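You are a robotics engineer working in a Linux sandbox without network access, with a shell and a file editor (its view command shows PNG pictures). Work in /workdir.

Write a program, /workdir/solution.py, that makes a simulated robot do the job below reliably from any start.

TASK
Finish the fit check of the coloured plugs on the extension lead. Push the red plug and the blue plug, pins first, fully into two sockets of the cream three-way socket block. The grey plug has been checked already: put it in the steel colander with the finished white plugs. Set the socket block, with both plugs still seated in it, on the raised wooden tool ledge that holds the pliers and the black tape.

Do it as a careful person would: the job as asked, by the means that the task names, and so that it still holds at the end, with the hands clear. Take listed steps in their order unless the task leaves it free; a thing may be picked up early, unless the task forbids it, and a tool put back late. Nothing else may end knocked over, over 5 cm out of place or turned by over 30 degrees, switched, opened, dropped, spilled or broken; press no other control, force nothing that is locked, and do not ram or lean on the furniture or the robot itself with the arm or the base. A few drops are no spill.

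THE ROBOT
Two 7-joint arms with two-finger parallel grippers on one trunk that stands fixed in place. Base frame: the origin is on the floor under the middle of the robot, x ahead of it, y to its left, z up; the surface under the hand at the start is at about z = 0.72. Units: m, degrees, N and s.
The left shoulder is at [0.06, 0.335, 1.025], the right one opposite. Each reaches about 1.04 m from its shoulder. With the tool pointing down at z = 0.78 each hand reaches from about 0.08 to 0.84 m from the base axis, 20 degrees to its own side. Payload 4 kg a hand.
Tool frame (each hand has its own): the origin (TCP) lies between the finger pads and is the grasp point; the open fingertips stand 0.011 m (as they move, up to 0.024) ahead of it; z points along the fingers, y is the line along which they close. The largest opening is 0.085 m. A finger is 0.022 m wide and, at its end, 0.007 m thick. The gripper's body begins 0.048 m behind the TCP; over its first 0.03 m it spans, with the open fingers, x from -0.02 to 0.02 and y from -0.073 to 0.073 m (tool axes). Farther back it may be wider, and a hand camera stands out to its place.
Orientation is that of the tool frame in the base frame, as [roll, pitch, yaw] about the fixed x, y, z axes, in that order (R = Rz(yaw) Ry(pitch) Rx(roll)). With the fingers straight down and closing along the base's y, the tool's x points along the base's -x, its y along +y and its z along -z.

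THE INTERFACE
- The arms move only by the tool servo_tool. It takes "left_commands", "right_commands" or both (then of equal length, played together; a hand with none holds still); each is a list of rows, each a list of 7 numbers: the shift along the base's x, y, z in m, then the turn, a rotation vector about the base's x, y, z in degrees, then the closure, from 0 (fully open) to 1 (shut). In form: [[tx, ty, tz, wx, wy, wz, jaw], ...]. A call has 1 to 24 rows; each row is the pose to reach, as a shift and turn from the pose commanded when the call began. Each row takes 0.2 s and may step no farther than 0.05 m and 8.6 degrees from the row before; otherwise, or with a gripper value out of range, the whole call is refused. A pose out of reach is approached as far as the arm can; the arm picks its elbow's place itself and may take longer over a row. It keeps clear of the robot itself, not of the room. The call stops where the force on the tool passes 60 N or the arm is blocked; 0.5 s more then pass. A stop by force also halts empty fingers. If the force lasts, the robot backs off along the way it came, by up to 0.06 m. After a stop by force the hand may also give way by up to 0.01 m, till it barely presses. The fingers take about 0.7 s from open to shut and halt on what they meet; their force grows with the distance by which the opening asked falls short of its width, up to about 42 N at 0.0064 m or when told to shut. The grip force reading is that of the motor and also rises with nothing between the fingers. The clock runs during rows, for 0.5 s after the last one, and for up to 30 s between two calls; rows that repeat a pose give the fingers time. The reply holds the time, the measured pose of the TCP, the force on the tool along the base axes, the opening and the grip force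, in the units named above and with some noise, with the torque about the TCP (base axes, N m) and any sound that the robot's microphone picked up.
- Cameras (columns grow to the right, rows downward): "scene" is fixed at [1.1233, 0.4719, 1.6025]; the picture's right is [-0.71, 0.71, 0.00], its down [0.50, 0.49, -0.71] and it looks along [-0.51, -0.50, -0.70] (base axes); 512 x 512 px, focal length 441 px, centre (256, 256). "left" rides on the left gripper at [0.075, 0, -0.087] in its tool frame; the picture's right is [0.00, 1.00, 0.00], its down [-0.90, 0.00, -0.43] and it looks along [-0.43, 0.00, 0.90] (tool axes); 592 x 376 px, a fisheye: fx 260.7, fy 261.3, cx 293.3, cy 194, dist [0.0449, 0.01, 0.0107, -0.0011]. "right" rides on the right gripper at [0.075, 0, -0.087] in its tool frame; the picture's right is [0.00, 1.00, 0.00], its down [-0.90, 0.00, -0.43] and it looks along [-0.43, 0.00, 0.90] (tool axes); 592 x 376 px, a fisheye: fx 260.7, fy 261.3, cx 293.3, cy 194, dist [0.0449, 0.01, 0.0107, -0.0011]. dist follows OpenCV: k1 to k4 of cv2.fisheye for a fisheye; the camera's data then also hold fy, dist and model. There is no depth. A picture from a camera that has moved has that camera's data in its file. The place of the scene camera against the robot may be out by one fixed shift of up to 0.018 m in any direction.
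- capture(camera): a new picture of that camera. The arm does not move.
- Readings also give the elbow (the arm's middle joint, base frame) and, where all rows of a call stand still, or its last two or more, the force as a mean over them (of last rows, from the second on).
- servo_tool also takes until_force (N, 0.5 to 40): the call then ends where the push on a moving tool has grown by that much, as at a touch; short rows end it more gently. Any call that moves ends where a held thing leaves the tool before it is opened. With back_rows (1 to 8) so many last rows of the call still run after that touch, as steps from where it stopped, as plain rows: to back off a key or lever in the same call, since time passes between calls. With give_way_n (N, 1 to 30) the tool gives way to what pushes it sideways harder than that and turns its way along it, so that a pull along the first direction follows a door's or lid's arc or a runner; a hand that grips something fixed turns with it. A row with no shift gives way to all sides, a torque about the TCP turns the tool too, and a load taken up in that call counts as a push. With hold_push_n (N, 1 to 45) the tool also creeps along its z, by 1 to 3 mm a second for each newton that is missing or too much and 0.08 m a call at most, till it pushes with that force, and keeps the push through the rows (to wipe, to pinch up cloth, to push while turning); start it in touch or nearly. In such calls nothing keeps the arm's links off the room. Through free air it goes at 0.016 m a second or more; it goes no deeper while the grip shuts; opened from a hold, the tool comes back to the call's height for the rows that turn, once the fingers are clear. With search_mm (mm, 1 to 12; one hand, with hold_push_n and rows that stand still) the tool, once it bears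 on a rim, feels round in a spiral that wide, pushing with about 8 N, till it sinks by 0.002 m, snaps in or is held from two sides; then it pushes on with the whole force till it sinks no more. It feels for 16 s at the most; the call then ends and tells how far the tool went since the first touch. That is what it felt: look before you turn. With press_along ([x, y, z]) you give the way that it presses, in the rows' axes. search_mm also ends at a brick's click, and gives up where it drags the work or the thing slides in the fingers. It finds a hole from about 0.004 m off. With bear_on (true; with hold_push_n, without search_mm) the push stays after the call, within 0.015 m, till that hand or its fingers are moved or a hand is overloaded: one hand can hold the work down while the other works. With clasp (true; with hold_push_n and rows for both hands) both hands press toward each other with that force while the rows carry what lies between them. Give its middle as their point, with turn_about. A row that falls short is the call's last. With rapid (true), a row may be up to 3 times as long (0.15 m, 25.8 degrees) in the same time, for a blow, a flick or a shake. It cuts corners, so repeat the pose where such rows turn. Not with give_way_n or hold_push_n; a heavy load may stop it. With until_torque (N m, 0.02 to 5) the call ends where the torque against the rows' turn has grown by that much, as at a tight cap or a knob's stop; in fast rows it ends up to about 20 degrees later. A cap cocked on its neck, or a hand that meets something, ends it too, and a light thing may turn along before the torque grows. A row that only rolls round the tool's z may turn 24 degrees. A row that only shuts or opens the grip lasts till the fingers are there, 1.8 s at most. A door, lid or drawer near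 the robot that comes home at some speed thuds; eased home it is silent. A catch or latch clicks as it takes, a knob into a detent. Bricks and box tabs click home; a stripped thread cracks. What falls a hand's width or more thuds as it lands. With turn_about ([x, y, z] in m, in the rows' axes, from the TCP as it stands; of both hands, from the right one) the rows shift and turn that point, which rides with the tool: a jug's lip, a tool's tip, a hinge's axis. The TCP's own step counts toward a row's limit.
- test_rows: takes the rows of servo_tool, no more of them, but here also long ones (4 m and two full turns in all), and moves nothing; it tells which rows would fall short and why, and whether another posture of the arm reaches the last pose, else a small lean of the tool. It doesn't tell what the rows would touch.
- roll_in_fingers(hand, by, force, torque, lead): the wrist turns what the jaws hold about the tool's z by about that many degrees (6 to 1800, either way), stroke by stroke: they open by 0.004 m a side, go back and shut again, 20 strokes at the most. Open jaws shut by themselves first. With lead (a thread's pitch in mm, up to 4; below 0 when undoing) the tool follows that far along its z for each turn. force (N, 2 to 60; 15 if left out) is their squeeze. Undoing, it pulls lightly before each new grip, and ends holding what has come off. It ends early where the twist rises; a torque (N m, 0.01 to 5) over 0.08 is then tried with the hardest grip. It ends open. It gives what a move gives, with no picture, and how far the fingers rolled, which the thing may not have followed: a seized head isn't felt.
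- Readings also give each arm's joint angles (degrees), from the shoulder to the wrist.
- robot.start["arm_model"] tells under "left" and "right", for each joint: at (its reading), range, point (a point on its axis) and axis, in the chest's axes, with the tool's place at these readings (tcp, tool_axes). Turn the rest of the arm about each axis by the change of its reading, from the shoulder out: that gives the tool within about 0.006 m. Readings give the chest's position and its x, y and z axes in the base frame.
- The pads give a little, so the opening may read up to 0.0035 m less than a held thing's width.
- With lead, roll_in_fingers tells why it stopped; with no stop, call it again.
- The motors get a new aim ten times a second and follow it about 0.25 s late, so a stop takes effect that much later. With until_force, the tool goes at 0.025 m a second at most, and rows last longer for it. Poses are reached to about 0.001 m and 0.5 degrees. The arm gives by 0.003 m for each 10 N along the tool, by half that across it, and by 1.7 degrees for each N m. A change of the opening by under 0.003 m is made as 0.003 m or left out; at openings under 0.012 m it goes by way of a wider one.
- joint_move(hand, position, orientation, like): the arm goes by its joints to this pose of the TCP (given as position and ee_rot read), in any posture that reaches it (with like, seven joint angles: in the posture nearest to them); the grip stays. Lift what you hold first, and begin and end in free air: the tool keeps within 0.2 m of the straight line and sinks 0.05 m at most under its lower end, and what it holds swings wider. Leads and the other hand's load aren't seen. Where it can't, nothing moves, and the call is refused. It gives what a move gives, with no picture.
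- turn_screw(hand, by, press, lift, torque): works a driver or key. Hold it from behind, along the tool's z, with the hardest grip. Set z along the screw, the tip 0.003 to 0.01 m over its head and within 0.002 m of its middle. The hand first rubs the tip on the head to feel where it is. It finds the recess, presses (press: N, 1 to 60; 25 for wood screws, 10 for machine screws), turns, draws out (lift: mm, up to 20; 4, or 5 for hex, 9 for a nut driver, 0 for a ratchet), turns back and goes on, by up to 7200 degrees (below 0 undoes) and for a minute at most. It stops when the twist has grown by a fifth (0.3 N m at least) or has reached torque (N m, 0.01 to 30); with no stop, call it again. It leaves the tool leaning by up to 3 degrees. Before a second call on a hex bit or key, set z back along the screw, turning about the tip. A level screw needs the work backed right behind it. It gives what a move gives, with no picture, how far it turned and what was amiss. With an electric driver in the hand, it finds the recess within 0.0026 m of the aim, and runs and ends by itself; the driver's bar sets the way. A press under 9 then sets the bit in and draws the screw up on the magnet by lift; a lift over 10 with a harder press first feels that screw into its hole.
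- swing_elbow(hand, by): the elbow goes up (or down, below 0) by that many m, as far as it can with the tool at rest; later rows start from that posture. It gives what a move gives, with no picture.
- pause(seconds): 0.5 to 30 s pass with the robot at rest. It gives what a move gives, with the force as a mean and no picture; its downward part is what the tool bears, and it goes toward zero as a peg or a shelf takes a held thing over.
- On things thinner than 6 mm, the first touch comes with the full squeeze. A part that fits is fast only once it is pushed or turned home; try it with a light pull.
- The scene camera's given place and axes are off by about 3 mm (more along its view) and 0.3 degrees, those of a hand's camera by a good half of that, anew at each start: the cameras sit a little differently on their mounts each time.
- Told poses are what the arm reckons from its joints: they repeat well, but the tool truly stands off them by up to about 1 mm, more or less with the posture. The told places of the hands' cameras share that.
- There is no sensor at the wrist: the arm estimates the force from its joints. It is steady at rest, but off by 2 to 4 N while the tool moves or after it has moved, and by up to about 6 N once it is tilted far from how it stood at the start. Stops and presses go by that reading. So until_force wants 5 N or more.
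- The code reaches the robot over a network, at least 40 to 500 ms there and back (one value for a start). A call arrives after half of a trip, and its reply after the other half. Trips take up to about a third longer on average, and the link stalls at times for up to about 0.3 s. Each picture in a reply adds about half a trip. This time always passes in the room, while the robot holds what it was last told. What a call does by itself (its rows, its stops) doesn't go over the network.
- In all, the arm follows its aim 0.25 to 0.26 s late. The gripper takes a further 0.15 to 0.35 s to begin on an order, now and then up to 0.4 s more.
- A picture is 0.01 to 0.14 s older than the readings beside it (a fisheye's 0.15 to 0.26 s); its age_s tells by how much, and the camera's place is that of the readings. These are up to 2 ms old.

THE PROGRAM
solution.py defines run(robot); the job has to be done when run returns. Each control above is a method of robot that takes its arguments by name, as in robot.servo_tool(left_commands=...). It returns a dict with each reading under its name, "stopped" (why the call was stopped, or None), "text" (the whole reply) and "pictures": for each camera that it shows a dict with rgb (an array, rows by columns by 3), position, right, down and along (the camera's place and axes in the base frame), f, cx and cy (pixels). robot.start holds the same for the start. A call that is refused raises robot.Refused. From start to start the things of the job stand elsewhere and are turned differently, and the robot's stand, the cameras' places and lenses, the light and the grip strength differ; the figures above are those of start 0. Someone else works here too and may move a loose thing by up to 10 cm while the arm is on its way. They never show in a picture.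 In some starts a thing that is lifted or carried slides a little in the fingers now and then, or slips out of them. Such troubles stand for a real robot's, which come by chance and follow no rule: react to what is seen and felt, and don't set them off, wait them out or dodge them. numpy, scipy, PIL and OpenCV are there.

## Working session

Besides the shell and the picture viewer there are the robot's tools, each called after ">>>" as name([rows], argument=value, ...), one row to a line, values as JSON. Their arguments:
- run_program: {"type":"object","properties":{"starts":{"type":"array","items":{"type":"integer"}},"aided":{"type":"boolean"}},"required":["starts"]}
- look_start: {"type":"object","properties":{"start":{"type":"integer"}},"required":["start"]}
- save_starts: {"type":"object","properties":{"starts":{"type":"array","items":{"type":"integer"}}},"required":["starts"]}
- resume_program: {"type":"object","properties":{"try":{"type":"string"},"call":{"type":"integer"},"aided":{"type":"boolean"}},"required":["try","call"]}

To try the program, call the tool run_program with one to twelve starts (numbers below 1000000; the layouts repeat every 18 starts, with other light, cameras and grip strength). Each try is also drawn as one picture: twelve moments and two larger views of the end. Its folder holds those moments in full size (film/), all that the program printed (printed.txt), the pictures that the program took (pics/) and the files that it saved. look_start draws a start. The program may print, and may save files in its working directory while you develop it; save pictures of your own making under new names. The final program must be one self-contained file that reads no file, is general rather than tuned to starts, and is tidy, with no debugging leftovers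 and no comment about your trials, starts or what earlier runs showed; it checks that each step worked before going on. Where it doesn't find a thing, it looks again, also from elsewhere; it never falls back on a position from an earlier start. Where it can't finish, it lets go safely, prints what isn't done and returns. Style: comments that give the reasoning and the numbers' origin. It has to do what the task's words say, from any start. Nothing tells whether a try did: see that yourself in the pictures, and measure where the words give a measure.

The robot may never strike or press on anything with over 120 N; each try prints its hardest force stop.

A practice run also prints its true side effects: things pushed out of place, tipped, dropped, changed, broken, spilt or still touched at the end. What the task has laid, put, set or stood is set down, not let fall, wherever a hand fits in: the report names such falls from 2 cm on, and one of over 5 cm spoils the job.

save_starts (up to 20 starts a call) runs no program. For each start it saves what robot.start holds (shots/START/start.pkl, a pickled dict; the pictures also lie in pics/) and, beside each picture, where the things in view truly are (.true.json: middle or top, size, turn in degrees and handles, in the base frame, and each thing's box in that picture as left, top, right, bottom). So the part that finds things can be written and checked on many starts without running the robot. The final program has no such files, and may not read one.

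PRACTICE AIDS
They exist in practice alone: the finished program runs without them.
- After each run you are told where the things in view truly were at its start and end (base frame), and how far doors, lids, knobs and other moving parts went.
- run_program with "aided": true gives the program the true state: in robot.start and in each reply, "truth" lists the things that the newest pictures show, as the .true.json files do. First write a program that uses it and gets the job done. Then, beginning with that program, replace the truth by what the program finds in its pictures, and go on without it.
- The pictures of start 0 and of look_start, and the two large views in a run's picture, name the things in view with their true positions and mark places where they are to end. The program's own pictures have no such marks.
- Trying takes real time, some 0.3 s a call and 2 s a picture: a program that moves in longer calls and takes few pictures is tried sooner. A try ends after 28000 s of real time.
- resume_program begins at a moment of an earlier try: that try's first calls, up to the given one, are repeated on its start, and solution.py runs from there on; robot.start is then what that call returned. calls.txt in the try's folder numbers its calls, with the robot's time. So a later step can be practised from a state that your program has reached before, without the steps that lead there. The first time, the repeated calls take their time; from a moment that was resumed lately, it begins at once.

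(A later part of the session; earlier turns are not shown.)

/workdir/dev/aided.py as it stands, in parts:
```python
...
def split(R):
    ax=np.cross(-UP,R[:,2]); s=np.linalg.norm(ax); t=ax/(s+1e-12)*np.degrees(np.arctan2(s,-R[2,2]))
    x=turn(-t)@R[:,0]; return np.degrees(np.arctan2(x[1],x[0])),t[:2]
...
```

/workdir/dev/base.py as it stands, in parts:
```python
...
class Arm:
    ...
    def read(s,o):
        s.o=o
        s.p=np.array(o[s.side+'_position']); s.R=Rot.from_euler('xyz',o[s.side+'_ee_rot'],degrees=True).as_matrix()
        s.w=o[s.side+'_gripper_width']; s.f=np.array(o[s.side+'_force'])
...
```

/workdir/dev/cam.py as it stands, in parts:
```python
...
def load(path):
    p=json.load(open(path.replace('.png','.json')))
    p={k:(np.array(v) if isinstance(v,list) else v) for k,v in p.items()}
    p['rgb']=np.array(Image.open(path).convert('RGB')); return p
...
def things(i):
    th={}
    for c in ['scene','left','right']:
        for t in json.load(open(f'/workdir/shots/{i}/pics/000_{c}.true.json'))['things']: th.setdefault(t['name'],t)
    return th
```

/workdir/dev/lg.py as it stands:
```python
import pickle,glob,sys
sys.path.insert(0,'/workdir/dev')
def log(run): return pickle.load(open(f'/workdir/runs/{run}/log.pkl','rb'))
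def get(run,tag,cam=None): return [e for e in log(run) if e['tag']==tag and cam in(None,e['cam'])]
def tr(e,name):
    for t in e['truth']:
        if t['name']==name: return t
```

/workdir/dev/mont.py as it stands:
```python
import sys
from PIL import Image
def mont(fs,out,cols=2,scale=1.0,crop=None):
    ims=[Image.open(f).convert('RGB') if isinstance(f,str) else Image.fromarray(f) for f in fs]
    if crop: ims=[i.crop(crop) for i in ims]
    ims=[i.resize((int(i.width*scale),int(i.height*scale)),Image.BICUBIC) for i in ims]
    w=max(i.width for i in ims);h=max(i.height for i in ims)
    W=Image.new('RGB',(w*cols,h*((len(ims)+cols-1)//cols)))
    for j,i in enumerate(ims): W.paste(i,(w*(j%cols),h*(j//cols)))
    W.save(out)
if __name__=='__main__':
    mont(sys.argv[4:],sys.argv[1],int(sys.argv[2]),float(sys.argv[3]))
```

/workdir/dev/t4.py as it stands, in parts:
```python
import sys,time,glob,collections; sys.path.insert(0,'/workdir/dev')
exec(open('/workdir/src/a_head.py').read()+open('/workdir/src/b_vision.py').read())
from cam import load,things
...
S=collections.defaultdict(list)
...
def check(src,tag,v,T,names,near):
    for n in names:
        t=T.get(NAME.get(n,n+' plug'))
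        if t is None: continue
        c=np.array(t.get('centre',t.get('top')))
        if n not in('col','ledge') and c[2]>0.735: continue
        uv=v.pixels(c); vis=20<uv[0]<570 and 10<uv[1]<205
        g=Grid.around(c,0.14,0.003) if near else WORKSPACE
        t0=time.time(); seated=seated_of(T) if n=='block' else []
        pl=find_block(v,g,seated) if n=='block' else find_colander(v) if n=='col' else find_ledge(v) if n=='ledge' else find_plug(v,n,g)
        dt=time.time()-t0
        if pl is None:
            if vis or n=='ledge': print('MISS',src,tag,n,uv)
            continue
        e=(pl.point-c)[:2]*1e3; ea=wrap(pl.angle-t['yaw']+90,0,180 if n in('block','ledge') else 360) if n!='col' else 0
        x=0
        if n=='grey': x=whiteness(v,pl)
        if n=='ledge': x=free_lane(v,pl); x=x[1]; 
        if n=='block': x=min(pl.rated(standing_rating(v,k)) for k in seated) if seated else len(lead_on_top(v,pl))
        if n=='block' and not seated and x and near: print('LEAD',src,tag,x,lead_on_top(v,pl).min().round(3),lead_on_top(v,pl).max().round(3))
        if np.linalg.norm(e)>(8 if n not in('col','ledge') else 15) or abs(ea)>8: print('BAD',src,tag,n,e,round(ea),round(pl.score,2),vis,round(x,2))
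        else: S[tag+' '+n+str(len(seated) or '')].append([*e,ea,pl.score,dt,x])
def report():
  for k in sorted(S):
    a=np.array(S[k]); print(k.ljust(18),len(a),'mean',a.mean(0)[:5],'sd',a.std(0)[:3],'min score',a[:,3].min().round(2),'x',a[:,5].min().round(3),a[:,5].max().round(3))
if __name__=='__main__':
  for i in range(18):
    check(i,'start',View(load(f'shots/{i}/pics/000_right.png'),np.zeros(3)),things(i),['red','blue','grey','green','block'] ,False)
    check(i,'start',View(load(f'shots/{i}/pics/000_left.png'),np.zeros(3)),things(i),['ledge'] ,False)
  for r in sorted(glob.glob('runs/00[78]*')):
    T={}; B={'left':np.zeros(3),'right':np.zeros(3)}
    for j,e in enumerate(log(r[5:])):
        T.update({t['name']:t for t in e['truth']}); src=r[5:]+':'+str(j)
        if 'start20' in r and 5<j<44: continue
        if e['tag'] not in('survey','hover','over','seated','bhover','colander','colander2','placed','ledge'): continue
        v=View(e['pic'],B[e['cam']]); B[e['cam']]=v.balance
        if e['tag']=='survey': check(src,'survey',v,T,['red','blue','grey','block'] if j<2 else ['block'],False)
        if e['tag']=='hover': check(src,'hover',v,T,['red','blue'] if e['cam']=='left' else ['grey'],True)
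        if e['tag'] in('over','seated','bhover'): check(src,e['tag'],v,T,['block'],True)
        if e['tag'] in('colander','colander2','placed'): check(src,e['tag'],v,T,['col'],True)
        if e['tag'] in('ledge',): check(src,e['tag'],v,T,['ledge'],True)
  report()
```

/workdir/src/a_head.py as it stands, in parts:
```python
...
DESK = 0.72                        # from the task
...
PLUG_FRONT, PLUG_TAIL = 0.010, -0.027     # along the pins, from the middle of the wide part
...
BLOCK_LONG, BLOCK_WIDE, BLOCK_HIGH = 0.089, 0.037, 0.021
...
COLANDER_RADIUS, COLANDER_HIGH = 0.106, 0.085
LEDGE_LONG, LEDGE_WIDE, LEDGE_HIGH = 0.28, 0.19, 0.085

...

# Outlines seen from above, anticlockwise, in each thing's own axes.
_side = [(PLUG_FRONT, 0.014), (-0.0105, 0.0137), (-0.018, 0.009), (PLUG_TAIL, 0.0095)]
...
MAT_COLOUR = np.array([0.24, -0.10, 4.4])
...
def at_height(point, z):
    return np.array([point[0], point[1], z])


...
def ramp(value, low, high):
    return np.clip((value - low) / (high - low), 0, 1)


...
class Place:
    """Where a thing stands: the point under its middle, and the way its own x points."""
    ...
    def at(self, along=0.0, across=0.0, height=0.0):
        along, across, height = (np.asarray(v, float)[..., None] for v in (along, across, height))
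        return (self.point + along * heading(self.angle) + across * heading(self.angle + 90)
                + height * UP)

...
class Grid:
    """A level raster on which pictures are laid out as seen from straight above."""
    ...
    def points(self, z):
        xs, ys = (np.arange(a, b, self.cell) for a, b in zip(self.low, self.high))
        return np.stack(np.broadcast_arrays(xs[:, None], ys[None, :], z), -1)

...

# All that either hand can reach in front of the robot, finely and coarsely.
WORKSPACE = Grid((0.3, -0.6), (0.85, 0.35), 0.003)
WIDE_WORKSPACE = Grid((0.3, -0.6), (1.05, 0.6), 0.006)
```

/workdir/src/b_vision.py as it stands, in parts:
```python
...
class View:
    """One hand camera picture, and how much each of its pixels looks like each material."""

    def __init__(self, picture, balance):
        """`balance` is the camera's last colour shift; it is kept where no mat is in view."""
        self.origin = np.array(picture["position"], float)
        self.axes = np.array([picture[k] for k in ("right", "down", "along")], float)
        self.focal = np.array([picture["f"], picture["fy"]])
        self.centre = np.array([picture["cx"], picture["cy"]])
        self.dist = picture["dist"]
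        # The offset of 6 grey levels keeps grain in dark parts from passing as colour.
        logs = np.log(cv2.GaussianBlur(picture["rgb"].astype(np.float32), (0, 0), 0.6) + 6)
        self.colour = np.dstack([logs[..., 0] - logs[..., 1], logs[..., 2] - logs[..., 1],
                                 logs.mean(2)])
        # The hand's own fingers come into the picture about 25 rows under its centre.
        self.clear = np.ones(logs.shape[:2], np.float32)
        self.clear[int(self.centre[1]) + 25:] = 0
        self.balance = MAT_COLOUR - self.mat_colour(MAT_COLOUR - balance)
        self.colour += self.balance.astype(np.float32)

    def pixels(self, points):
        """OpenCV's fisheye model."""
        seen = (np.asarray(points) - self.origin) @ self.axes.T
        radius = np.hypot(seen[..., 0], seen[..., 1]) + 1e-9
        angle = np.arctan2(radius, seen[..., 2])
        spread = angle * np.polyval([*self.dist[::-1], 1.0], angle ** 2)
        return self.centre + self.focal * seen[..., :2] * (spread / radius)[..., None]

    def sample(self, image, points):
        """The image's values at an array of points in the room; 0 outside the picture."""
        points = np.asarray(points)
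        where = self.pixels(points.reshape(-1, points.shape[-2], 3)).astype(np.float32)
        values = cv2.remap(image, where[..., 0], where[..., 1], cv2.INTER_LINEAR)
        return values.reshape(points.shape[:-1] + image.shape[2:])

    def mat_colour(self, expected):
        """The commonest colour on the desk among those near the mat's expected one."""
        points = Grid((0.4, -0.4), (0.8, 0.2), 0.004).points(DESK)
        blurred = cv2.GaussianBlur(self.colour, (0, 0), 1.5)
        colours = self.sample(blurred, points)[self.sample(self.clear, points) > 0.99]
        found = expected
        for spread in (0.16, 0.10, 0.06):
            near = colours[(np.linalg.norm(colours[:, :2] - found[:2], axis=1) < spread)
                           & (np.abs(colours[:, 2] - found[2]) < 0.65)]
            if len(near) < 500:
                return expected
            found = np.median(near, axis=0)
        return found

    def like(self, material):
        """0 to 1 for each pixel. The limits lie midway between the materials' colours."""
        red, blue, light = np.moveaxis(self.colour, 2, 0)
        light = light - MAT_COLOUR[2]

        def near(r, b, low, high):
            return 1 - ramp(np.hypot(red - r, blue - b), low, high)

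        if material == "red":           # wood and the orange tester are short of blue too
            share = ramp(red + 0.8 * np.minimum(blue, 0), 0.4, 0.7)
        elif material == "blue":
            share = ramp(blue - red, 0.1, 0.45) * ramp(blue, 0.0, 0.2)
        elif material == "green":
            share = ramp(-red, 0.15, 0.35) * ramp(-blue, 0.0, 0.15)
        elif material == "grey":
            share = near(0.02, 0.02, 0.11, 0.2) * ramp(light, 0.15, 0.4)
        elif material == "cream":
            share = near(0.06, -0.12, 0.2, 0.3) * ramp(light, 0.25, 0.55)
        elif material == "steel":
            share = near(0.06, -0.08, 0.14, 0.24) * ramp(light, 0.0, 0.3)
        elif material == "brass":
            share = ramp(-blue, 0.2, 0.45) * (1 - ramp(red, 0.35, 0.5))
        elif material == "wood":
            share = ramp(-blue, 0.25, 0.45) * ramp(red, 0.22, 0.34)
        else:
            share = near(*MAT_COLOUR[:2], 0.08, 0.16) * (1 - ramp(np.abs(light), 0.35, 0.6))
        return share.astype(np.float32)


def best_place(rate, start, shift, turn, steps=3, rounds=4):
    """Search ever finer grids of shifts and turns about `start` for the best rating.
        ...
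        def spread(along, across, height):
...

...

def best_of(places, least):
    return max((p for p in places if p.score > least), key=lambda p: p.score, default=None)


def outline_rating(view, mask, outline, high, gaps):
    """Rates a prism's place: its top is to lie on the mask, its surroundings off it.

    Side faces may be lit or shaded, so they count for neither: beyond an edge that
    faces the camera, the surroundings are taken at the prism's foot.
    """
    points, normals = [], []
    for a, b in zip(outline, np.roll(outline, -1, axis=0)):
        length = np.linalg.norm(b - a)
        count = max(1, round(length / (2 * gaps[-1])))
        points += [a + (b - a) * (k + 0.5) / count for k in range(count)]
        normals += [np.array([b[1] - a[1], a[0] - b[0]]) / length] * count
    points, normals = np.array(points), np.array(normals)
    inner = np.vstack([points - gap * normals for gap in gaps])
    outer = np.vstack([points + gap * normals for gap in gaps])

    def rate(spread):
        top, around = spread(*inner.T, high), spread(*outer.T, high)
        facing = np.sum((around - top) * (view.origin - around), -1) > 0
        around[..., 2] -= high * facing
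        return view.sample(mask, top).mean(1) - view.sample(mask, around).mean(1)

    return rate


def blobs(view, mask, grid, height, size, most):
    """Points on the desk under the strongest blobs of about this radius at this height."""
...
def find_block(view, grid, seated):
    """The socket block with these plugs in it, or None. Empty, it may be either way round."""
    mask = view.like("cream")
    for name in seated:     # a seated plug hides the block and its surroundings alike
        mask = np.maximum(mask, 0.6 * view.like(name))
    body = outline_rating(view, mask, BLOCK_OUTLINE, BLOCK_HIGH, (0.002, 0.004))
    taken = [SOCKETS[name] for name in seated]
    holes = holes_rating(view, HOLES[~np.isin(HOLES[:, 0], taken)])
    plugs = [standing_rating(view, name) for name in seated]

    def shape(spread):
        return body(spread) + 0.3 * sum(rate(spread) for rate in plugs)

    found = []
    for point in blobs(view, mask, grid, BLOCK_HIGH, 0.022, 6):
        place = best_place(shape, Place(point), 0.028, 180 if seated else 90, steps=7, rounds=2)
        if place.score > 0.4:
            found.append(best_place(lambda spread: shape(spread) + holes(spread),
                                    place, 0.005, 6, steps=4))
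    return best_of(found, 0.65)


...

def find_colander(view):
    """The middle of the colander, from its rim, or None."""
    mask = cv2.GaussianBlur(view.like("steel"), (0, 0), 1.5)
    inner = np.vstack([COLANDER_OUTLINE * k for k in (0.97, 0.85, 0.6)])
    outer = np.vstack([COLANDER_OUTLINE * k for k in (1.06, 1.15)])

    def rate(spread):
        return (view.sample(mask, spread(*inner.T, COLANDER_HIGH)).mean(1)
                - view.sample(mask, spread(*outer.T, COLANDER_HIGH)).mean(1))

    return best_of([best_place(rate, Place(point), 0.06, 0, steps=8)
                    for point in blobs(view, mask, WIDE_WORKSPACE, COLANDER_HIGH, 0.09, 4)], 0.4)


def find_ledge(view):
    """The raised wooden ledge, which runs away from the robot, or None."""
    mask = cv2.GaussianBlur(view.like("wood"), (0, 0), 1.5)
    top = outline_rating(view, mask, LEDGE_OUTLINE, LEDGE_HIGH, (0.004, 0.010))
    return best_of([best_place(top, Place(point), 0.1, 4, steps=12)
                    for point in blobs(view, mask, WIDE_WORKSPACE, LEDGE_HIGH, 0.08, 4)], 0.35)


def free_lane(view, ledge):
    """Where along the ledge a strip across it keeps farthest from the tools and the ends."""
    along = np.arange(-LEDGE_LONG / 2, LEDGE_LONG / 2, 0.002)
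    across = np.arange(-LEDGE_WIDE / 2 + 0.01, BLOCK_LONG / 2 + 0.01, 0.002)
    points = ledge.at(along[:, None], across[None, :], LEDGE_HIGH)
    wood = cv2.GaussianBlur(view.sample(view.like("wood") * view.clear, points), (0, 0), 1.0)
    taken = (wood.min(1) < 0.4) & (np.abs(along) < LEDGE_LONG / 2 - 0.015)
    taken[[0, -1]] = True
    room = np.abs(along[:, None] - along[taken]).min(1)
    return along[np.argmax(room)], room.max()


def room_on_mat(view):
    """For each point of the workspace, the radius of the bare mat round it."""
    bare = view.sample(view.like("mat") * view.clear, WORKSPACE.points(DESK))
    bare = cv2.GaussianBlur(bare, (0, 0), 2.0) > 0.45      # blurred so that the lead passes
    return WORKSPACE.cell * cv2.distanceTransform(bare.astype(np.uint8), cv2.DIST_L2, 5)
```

View /workdir/pics/m_mask.png

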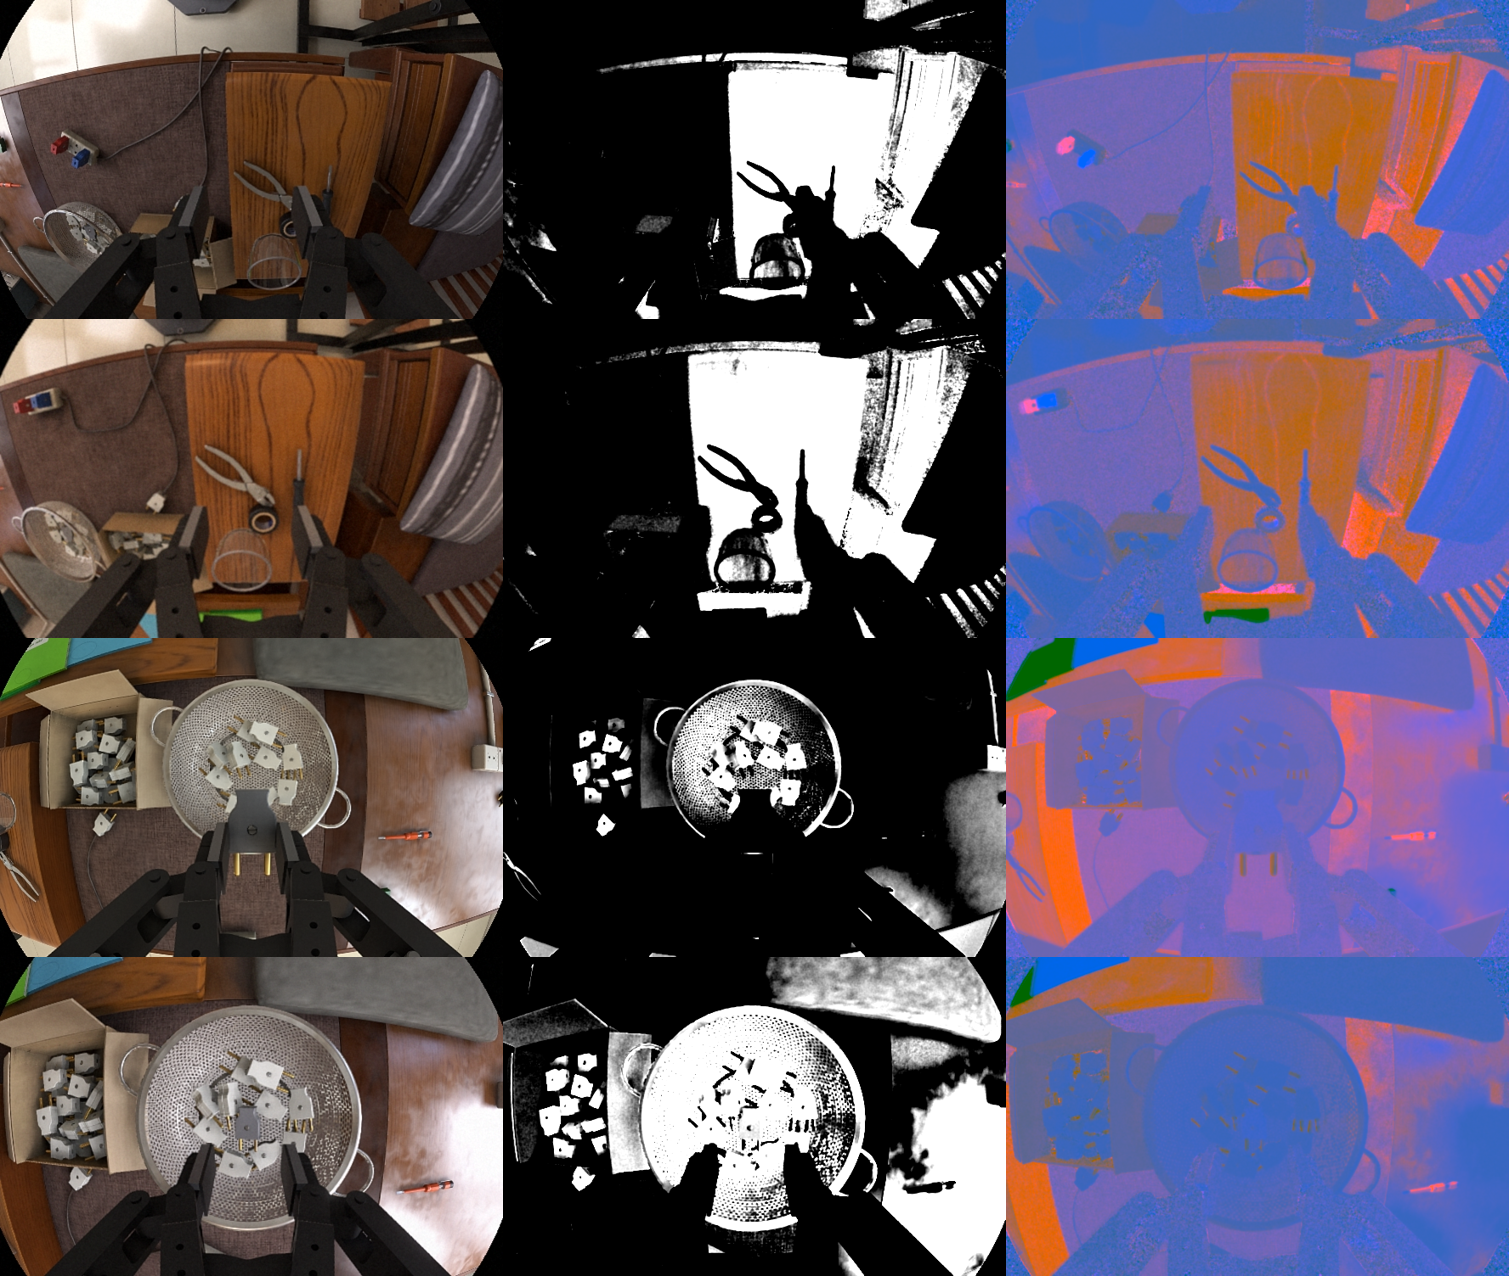

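```bash
cd /workdir && python3 - <<'E'
import re
p='src/b_vision.py'; s=open(p).read()
s=s.replace('''    def __init__(self, picture, balance):
        """`balance` is the camera's last colour shift; it is kept where no mat is in view."""
        self.origin = np.array(picture["position"], float)
        self.axes = np.array([picture[k] for k in ("right", "down", "along")], float)
        self.focal = np.array([picture["f"], picture["fy"]])
        self.centre = np.array([picture["cx"], picture["cy"]])
        self.dist = picture["dist"]
''','''    def __init__(self, picture, mat=None):
        """`mat` is the colour that the mat had in this camera's last picture, if any."""
        self.origin = np.float32(picture["position"])
        self.axes = np.float32([picture[k] for k in ("right", "down", "along")])
        self.focal = np.float32([picture["f"], picture["fy"]])
        self.centre = np.float32([picture["cx"], picture["cy"]])
        self.dist = np.float32([*picture["dist"][::-1], 1.0])
''')
s=s.replace('''        self.balance = MAT_COLOUR - self.mat_colour(MAT_COLOUR - balance)
        self.colour += self.balance.astype(np.float32)
''','''        # A camera's colour cast is steady; only its exposure follows what it sees.
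        if mat is None:
            self.mat = self.mat_colour(MAT_COLOUR, (0.16, 0.10, 0.06))
        else:
            self.mat = np.append(mat[:2], self.mat_colour(mat, (0.05,))[2])
        self.colour += np.float32(MAT_COLOUR - self.mat)
''')
s=s.replace('''        seen = (np.asarray(points) - self.origin) @ self.axes.T''','''        seen = (np.float32(points) - self.origin) @ self.axes.T''')
s=s.replace('''np.polyval([*self.dist[::-1], 1.0], angle ** 2)''','''np.polyval(self.dist, angle ** 2)''')
s=s.replace('''    def mat_colour(self, expected):''','''    def mat_colour(self, expected, spreads):''')
s=s.replace('''        for spread in (0.16, 0.10, 0.06):
            near = colours''','''        for spread in spreads:
            near = colours''')
s=s.replace('''        elif material == "wood":
            share = ramp(-blue, 0.25, 0.45) * ramp(red, 0.22, 0.34)
''','''        elif material == "wood":        # the ledge's, which is yellower than the desk's
            share = ramp(-blue, 0.25, 0.45) * ramp(-blue - red, -0.05, 0.1)
''')
s=s.replace("for a, b in zip(outline, np.roll(outline, -1, axis=0)):","for a, b in zip(outline, outline[1:]):")
s=s.replace('''BLOCK_HIGH, 0.022, 6):
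        place = best_place(shape, Place(point), 0.028, 180 if seated else 90, steps=7, rounds=2)''','''BLOCK_HIGH, 0.022, 4):
        place = best_place(shape, Place(point), 0.028, 180 if seated else 90, steps=5, rounds=2)''')
s=s.replace("return best_of(found, 0.65)","return best_of(found, 0.75)")
s=s.replace("LEDGE_OUTLINE, LEDGE_HIGH","LEDGE_FRONT, LEDGE_HIGH")
s=s.replace('''[best_place(top, Place(point), 0.1, 4, steps=12)
                    for point in blobs(view, mask, WIDE_WORKSPACE, LEDGE_HIGH, 0.08, 4)], 0.35)''','''[best_place(top, Place(point + [0.06, 0, 0]), 0.1, 4, steps=12)
                    for point in blobs(view, mask, WIDE_WORKSPACE, LEDGE_HIGH, 0.08, 3)], 0.5)''')
open(p,'w').write(s)
p='src/a_head.py'; s=open(p).read()
a=s.index('# Outlines seen from above'); b=s.index('HOLES = ')
s=s[:a]+'''# Outlines seen from above, anticlockwise, in each thing's own axes. Of the ledge only
# the bare front part is used.
_side = [(PLUG_FRONT, 0.014), (-0.0105, 0.0137), (-0.018, 0.009), (PLUG_TAIL, 0.0095)]
_ring = np.radians(np.arange(0, 360, 10))
PLUG_OUTLINE = np.array(_side + [(x, -y) for x, y in _side[::-1]] + _side[:1])
BLOCK_OUTLINE = np.multiply([(1, 1), (-1, 1), (-1, -1), (1, -1), (1, 1)],
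                            [BLOCK_LONG / 2, BLOCK_WIDE / 2])
LEDGE_FRONT = np.multiply([(-0.35, 1), (-1, 1), (-1, -1), (-0.35, -1)],
                          [LEDGE_LONG / 2, LEDGE_WIDE / 2])
COLANDER_OUTLINE = COLANDER_RADIUS * np.c_[np.cos(_ring), np.sin(_ring)]
'''+s[b:]
open(p,'w').write(s)
p='dev/t4.py'; s=open(p).read()
a=s.index("if __name__")
s=s[:a]+'''if __name__=='__main__':
  want=sys.argv[1].split(',')
  def ck(src,tag,v,T,names,near): check(src,tag,v,T,[n for n in names if n in want],near)
  for i in range(18):
    ck(i,'start',View(load(f'shots/{i}/pics/000_right.png')),things(i),['red','blue','grey','green','block'] ,False)
    ck(i,'start',View(load(f'shots/{i}/pics/000_left.png')),things(i),['ledge'] ,False)
  for r in sorted(glob.glob('runs/00[78]*')):
    T={}; B={'left':None,'right':None}
    for j,e in enumerate(log(r[5:])):
        T.update({t['name']:t for t in e['truth']}); src=r[5:]+':'+str(j)
        if 'start20' in r and 5<j<44: continue
        if e['tag'] not in('survey','hover','over','seated','bhover','colander','colander2','placed','ledge'): continue
        v=View(e['pic'],B[e['cam']]); B[e['cam']]=v.mat
        if e['tag']=='survey': ck(src,'survey',v,T,['red','blue','grey','block'] if j<2 else ['block'],False)
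        if e['tag']=='hover': ck(src,'hover',v,T,['red','blue'] if e['cam']=='left' else ['grey'],True)
        if e['tag'] in('over','seated','bhover'): ck(src,e['tag'],v,T,['block'],True)
        if e['tag'] in('colander','colander2','placed'): ck(src,e['tag'],v,T,['col'],True)
        if e['tag'] in('ledge',): ck(src,e['tag'],v,T,['ledge'],True)
  report()
'''
open(p,'w').write(s)
E
export OMP_NUM_THREADS=1 OPENBLAS_NUM_THREADS=1; time python3 dev/t4.py ledge,col
```

```text
BAD 0 start ledge [-34.59  23.58] -2 0.75 False 0.05
BAD 1 start ledge [-25.87  -8.63] 0 0.69 True 0.05
BAD 2 start ledge [-23.53  -9.24] 0 0.72 False 0.03
BAD 3 start ledge [-25.08  -6.73] 2 0.72 False 0.05
BAD 4 start ledge [-23.52   9.73] -1 0.75 False 0.05
BAD 5 start ledge [402.67 -25.84] -4 0.75 False 0.01
BAD 6 start ledge [-23.47  -0.44] 2 0.74 False 0.05
BAD 7 start ledge [495.67 -80.67] -2 0.8 False 0.01
BAD 8 start ledge [-21.85 -11.89] 0 0.73 False 0.04
BAD 9 start ledge [493.92 -81.9 ] -1 0.75 True 0.01
BAD 10 start ledge [-23.52 -10.75] 1 0.72 False 0.06
BAD 11 start ledge [-33.5   20.99] -2 0.71 False 0.03
BAD 12 start ledge [-23.05 -11.23] 1 0.74 False 0.06
BAD 13 start ledge [421.27 -30.61] -6 0.72 True 0.01
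BAD 14 start ledge [-27.55  -3.23] 2 0.74 False 0.04
BAD 15 start ledge [411.34 -25.26] -4 0.76 True 0.01
BAD 16 start ledge [461.5 -29.2] -4 0.75 True 0.01
BAD 17 start ledge [-22.34 -17.56] -2 0.74 False 0.04
BAD 007_start1:31 ledge ledge [401.5  -56.57] 0 0.6 True 0.01
BAD 007_start1:32 ledge ledge [-24.63  30.22] 0 0.58 True 0.05
BAD 008_start18:31 ledge ledge [-22.33  31.12] 2 0.66 False 0.05
BAD 008_start18:32 ledge ledge [-14.42  38.66] 5 0.64 False 0.06
BAD 008_start20:60 placed col [ -57.67 -256.81] 0 0.54 True 0
BAD 008_start20:62 ledge ledge [-25.5  -9. ] 0 0.72 False 0.06
BAD 008_start20:63 ledge ledge [-25.91  24.35] 0 0.67 False 0.06
BAD 008_start24:31 ledge ledge [-28.07  25.52] 0 0.65 False 0.05
BAD 008_start24:32 ledge ledge [-28.22  30.18] 0 0.57 False 0.04
BAD 008_start26:29 placed col [ -57.54 -262.48] 0 0.53 True 0
BAD 008_start26:31 ledge ledge [-28.93  -8.88] 0 0.7 False 0.05
BAD 008_start26:32 ledge ledge [-28.06  31.16] 0 0.68 False 0.06
BAD 008_start28:31 ledge ledge [-22.17  -5.09] 2 0.68 False 0.05
BAD 008_start28:32 ledge ledge [-20.54  32.59] 2 0.64 False 0.06
BAD 008_start29:32 ledge ledge [-26.6   -6.78] 1 0.72 False 0.05
BAD 008_start29:33 ledge ledge [-26.71  -6.02] 1 0.69 False 0.05
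BAD 008_start30:28 colander2 col [ -56.49 -249.31] 0 0.53 True 0
BAD 008_start30:29 placed col [ -61.23 -267.29] 0 0.53 True 0
BAD 008_start30:31 ledge ledge [-36.1  -17.91] -6 0.57 True 0.05
BAD 008_start30:32 ledge ledge [475.16 -81.42] -6 0.66 True 0.01
BAD 008_start33:31 ledge ledge [-25.72  -3.49] 1 0.7 True 0.04
BAD 008_start33:32 ledge ledge [-24.65  30.33] 1 0.64 True 0.05
colander col       9 mean [ 1.82 -0.97  0.    0.56  0.23] sd [1.48 1.23 0.  ] min score 0.51 x 0.0 0.0
colander2 col      8 mean [ 0.48 -0.79  0.    0.57  0.22] sd [0.97 0.98 0.  ] min score 0.54 x 0.0 0.0
placed col         6 mean [ 0.19 -0.65  0.    0.58  0.23] sd [1.31 0.72 0.  ] min score 0.53 x 0.0 0.0
real	0m46.771s
user	0m42.940s
sys	0m4.692s
```

```bash
cd /workdir && cat > dev/t6.py <<'E'
import sys; sys.path.insert(0,'/workdir/dev')
exec(open('/workdir/src/a_head.py').read()+open('/workdir/src/b_vision.py').read())
from lg import *
from mont import mont
def g3(m): return np.dstack([np.uint8(np.clip(m,0,1)*255)]*3)
ims=[]
for r,j in [('008_start26',31),('008_start26',32),('008_start30',32)]:
    L=log(r); e=L[j]; v=View(e['pic'],View(L[0]['pic']).mat); c=np.array(tr(e,'tool ledge')['top'])
    P=Grid(c[:2]-[0.25,0.2],c[:2]+[0.2,0.2],0.001).points(0.805)
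    a=v.sample(e['pic']['rgb'],P); m=g3(v.sample(v.like('wood'),P))
    for im in (a,m): cv2.rectangle(im,(200-95,250-140),(200+95,250+140),(0,255,0),1); ims.append(im)
mont(ims,'pics/m_mask.png',4,1)
E
python3 dev/t6.py
```

```text
(no output)
```

View /workdir/pics/m_mask.png

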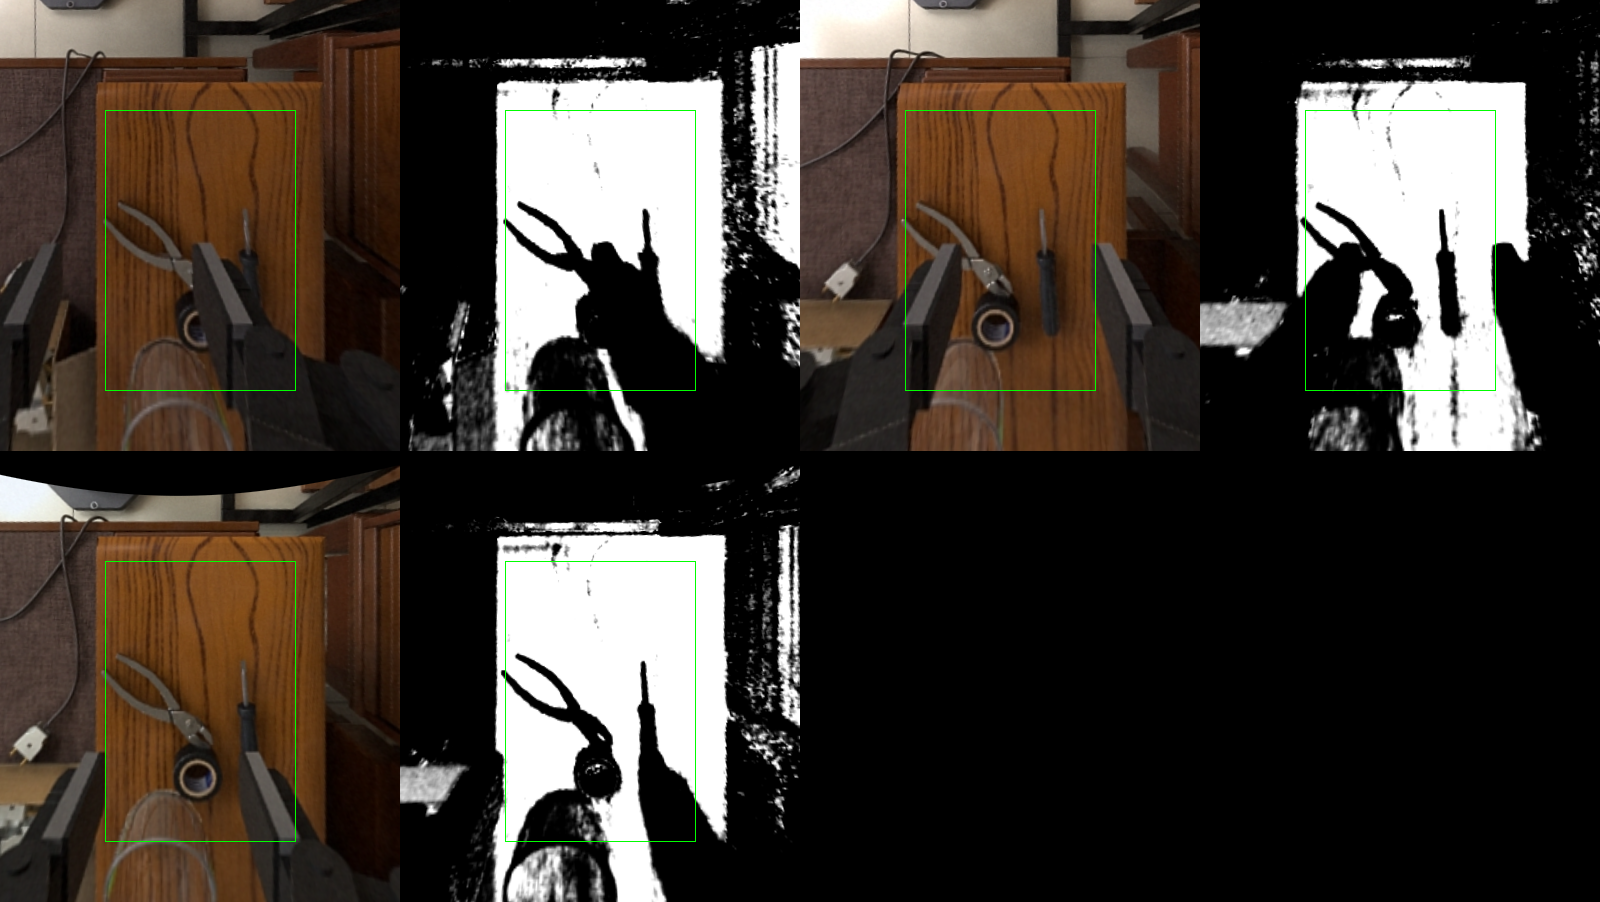

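```bash
cd /workdir && python3 - <<'E'
p='src/a_head.py'; s=open(p).read()
s=s.replace("LEDGE_LONG, LEDGE_WIDE, LEDGE_HIGH = 0.28, 0.19, 0.085","LEDGE_WIDE, LEDGE_HIGH = 0.228, 0.085")
s=s.replace('''LEDGE_FRONT = np.multiply([(-0.35, 1), (-1, 1), (-1, -1), (-0.35, -1)],
                          [LEDGE_LONG / 2, LEDGE_WIDE / 2])''','''LEDGE_FRONT = np.multiply([(1, 1), (0, 1), (0, -1), (1, -1)], [0.11, LEDGE_WIDE / 2])''')
s=s.replace('''Of the ledge only
# the bare front part is used.''','''Of the ledge only
# the front part is used, and its place is the middle of its front edge.''')
open(p,'w').write(s)
p='src/b_vision.py'; s=open(p).read()
a=s.index('def find_colander'); b=s.index('def room_on_mat')
s=s[:a]+'''def find_colander(view):
    """The middle of the colander, or None. Its sharp rim tells it from glare on the desk."""
    steel, light = cv2.GaussianBlur(view.like("steel"), (0, 0), 1.5), view.colour[..., 2].copy()

    def rate(spread):
        def rings(image, *radii):
            points = np.vstack([COLANDER_OUTLINE * radius for radius in radii])
            return view.sample(image, spread(*points.T, COLANDER_HIGH))

        rim = np.clip(rings(light, 0.98) - rings(light, 1.05), -0.5, 0.5)
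        return rings(steel, 0.97, 0.85, 0.6).mean(1) - rings(steel, 1.06, 1.15).mean(1) + rim.mean(1)

    return best_of([best_place(rate, Place(point), 0.06, 0, steps=8)
                    for point in blobs(view, steel, WIDE_WORKSPACE, COLANDER_HIGH, 0.09, 4)], 0.65)


def find_ledge(view):
    """The raised wooden ledge (its x away from the robot), or None."""
    wood = cv2.GaussianBlur(view.like("wood") * view.clear, (0, 0), 1.5)
    top = outline_rating(view, wood, LEDGE_FRONT, LEDGE_HIGH, (0.004, 0.010))
    return best_of([best_place(top, Place(point - [0.07, 0, 0]), 0.1, 4, steps=12)
                    for point in blobs(view, wood, WIDE_WORKSPACE, LEDGE_HIGH, 0.07, 3)], 0.55)


def free_lane(view, ledge):
    """The middle and half the width of the widest bare strip across the ledge."""
    along = np.arange(0.025, 0.25, 0.002)       # the first 25 mm are its rounded edge
    across = np.arange(-LEDGE_WIDE / 2 + 0.015, BLOCK_LONG / 2 + 0.01, 0.002)
    points = ledge.at(along[:, None], across[None, :], LEDGE_HIGH)
    # Tools are grey or black; the dark lines of the grain are still short of blue.
    timber = np.float32(view.colour[..., 2] > 3) * ramp(-view.colour[..., 1], 0.25, 0.4)
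    taken = cv2.GaussianBlur(view.sample(timber * view.clear, points), (0, 0), 1.0).min(1) < 0.4
    taken[[0, -1]] = True
    room = np.abs(along[:, None] - along[taken]).min(1)
    return along[np.argmax(room)], room.max()


'''+s[b:]
open(p,'w').write(s)
p='dev/t4.py'; s=open(p).read()
s=s.replace("        if n not in('col','ledge') and","        if n=='ledge': c=c+[-0.166,0.011,0]\n        if n not in('col','ledge') and")
s=s.replace("x=free_lane(v,pl); x=x[1]; ","x=free_lane(v,pl); S['lane '+tag].append([x[0],x[1],0,0,0,x[0]]); x=x[1]")
open(p,'w').write(s)
E
export OMP_NUM_THREADS=1 OPENBLAS_NUM_THREADS=1; time python3 dev/t4.py ledge,col
```

```text
BAD 13 start ledge [-2.72 95.76] 1 0.7 True 0.05
BAD 008_start20:59 colander2 col [ -54.09 -245.68] 0 0.7 True 0
colander col       9 mean [ 2.26 -1.4   0.    0.88  0.25] sd [2.1  1.55 0.  ] min score 0.84 x 0.0 0.0
colander2 col      8 mean [ 0.53 -2.08  0.    0.9   0.26] sd [1.38 1.93 0.  ] min score 0.87 x 0.0 0.0
lane ledge         18 mean [0.07 0.05 0.   0.   0.  ] sd [0. 0. 0.] min score 0.0 x 0.065 0.081
lane start         18 mean [0.07 0.04 0.   0.   0.  ] sd [0.01 0.01 0.  ] min score 0.0 x 0.049 0.077
ledge ledge        18 mean [ 1.29 -2.62  0.49  0.8   0.78] sd [4.22 4.   1.87] min score 0.61 x 0.04 0.056
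placed col         9 mean [ 1.06 -2.47  0.    0.94  0.24] sd [1.46 1.67 0.  ] min score 0.89 x 0.0 0.0
start ledge        17 mean [-0.69 -4.82  0.12  0.84  0.84] sd [3.82 5.33 0.87] min score 0.71 x 0.024 0.048
real	0m44.016s
user	0m39.842s
sys	0m5.287s
```

```bash
cd /workdir && python3 - <<'E'
p='src/b_vision.py'; s=open(p).read()
s=s.replace('''    return best_of([best_place(rate, Place(point), 0.06, 0, steps=8)
                    for point in blobs(view, steel, WIDE_WORKSPACE, COLANDER_HIGH, 0.09, 4)], 0.65)
''','''    return best_of([best_place(rate, scan(view, rate), 0.01, 0)], 0.72)
''')
s=s.replace('''    return best_of([best_place(top, Place(point - [0.07, 0, 0]), 0.1, 4, steps=12)
                    for point in blobs(view, wood, WIDE_WORKSPACE, LEDGE_HIGH, 0.07, 3)], 0.55)
''','''    return best_of([best_place(top, scan(view, top), 0.01, 4)], 0.55)
''')
s=s.replace("LEDGE_HIGH, (0.004, 0.010))","LEDGE_HIGH, (0.002, 0.005, 0.010))")
s=s.replace('''def best_of(places, least):''','''def scan(view, rate):
    """The best of all places, 8 mm apart, within 0.3 m of the point under the camera."""
    return best_place(rate, Place(at_height(view.origin, DESK)), 0.3, 0, steps=38, rounds=1)


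def best_of(places, least):''')
open(p,'w').write(s)
p='src/a_head.py'; s=open(p).read()
s=s.replace('''# All that either hand can reach in front of the robot, finely and coarsely.
WORKSPACE = Grid((0.3, -0.6), (0.85, 0.35), 0.003)
WIDE_WORKSPACE = Grid((0.3, -0.6), (1.05, 0.6), 0.006)
''','''WORKSPACE = Grid((0.3, -0.6), (0.85, 0.35), 0.003)      # what the hands reach of the desk
''')
open(p,'w').write(s)
E
export OMP_NUM_THREADS=1 OPENBLAS_NUM_THREADS=1; time python3 dev/t4.py ledge,col
```

```text
MISS 008_start30:31 ledge ledge [419.04  46.15]
colander col       9 mean [ 2.13 -1.44  0.    0.88  0.26] sd [2.45 1.54 0.  ] min score 0.84 x 0.0 0.0
colander2 col      9 mean [ 0.52 -2.13  0.    0.9   0.24] sd [1.32 1.81 0.  ] min score 0.87 x 0.0 0.0
lane ledge         17 mean [0.07 0.05 0.   0.   0.  ] sd [0. 0. 0.] min score 0.0 x 0.067 0.075
lane start         18 mean [0.07 0.04 0.   0.   0.  ] sd [0.01 0.01 0.  ] min score 0.0 x 0.049 0.073
ledge ledge        17 mean [ 1.75 -2.31  0.66  0.73  0.18] sd [3.31 3.43 1.04] min score 0.61 x 0.04 0.048
placed col         9 mean [ 0.99 -2.54  0.    0.94  0.24] sd [1.48 1.58 0.  ] min score 0.89 x 0.0 0.0
start ledge        18 mean [-0.6  -3.84  0.31  0.79  0.22] sd [3.41 5.5  0.96] min score 0.64 x 0.024 0.048
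real	0m19.580s
user	0m17.987s
sys	0m1.994s
```

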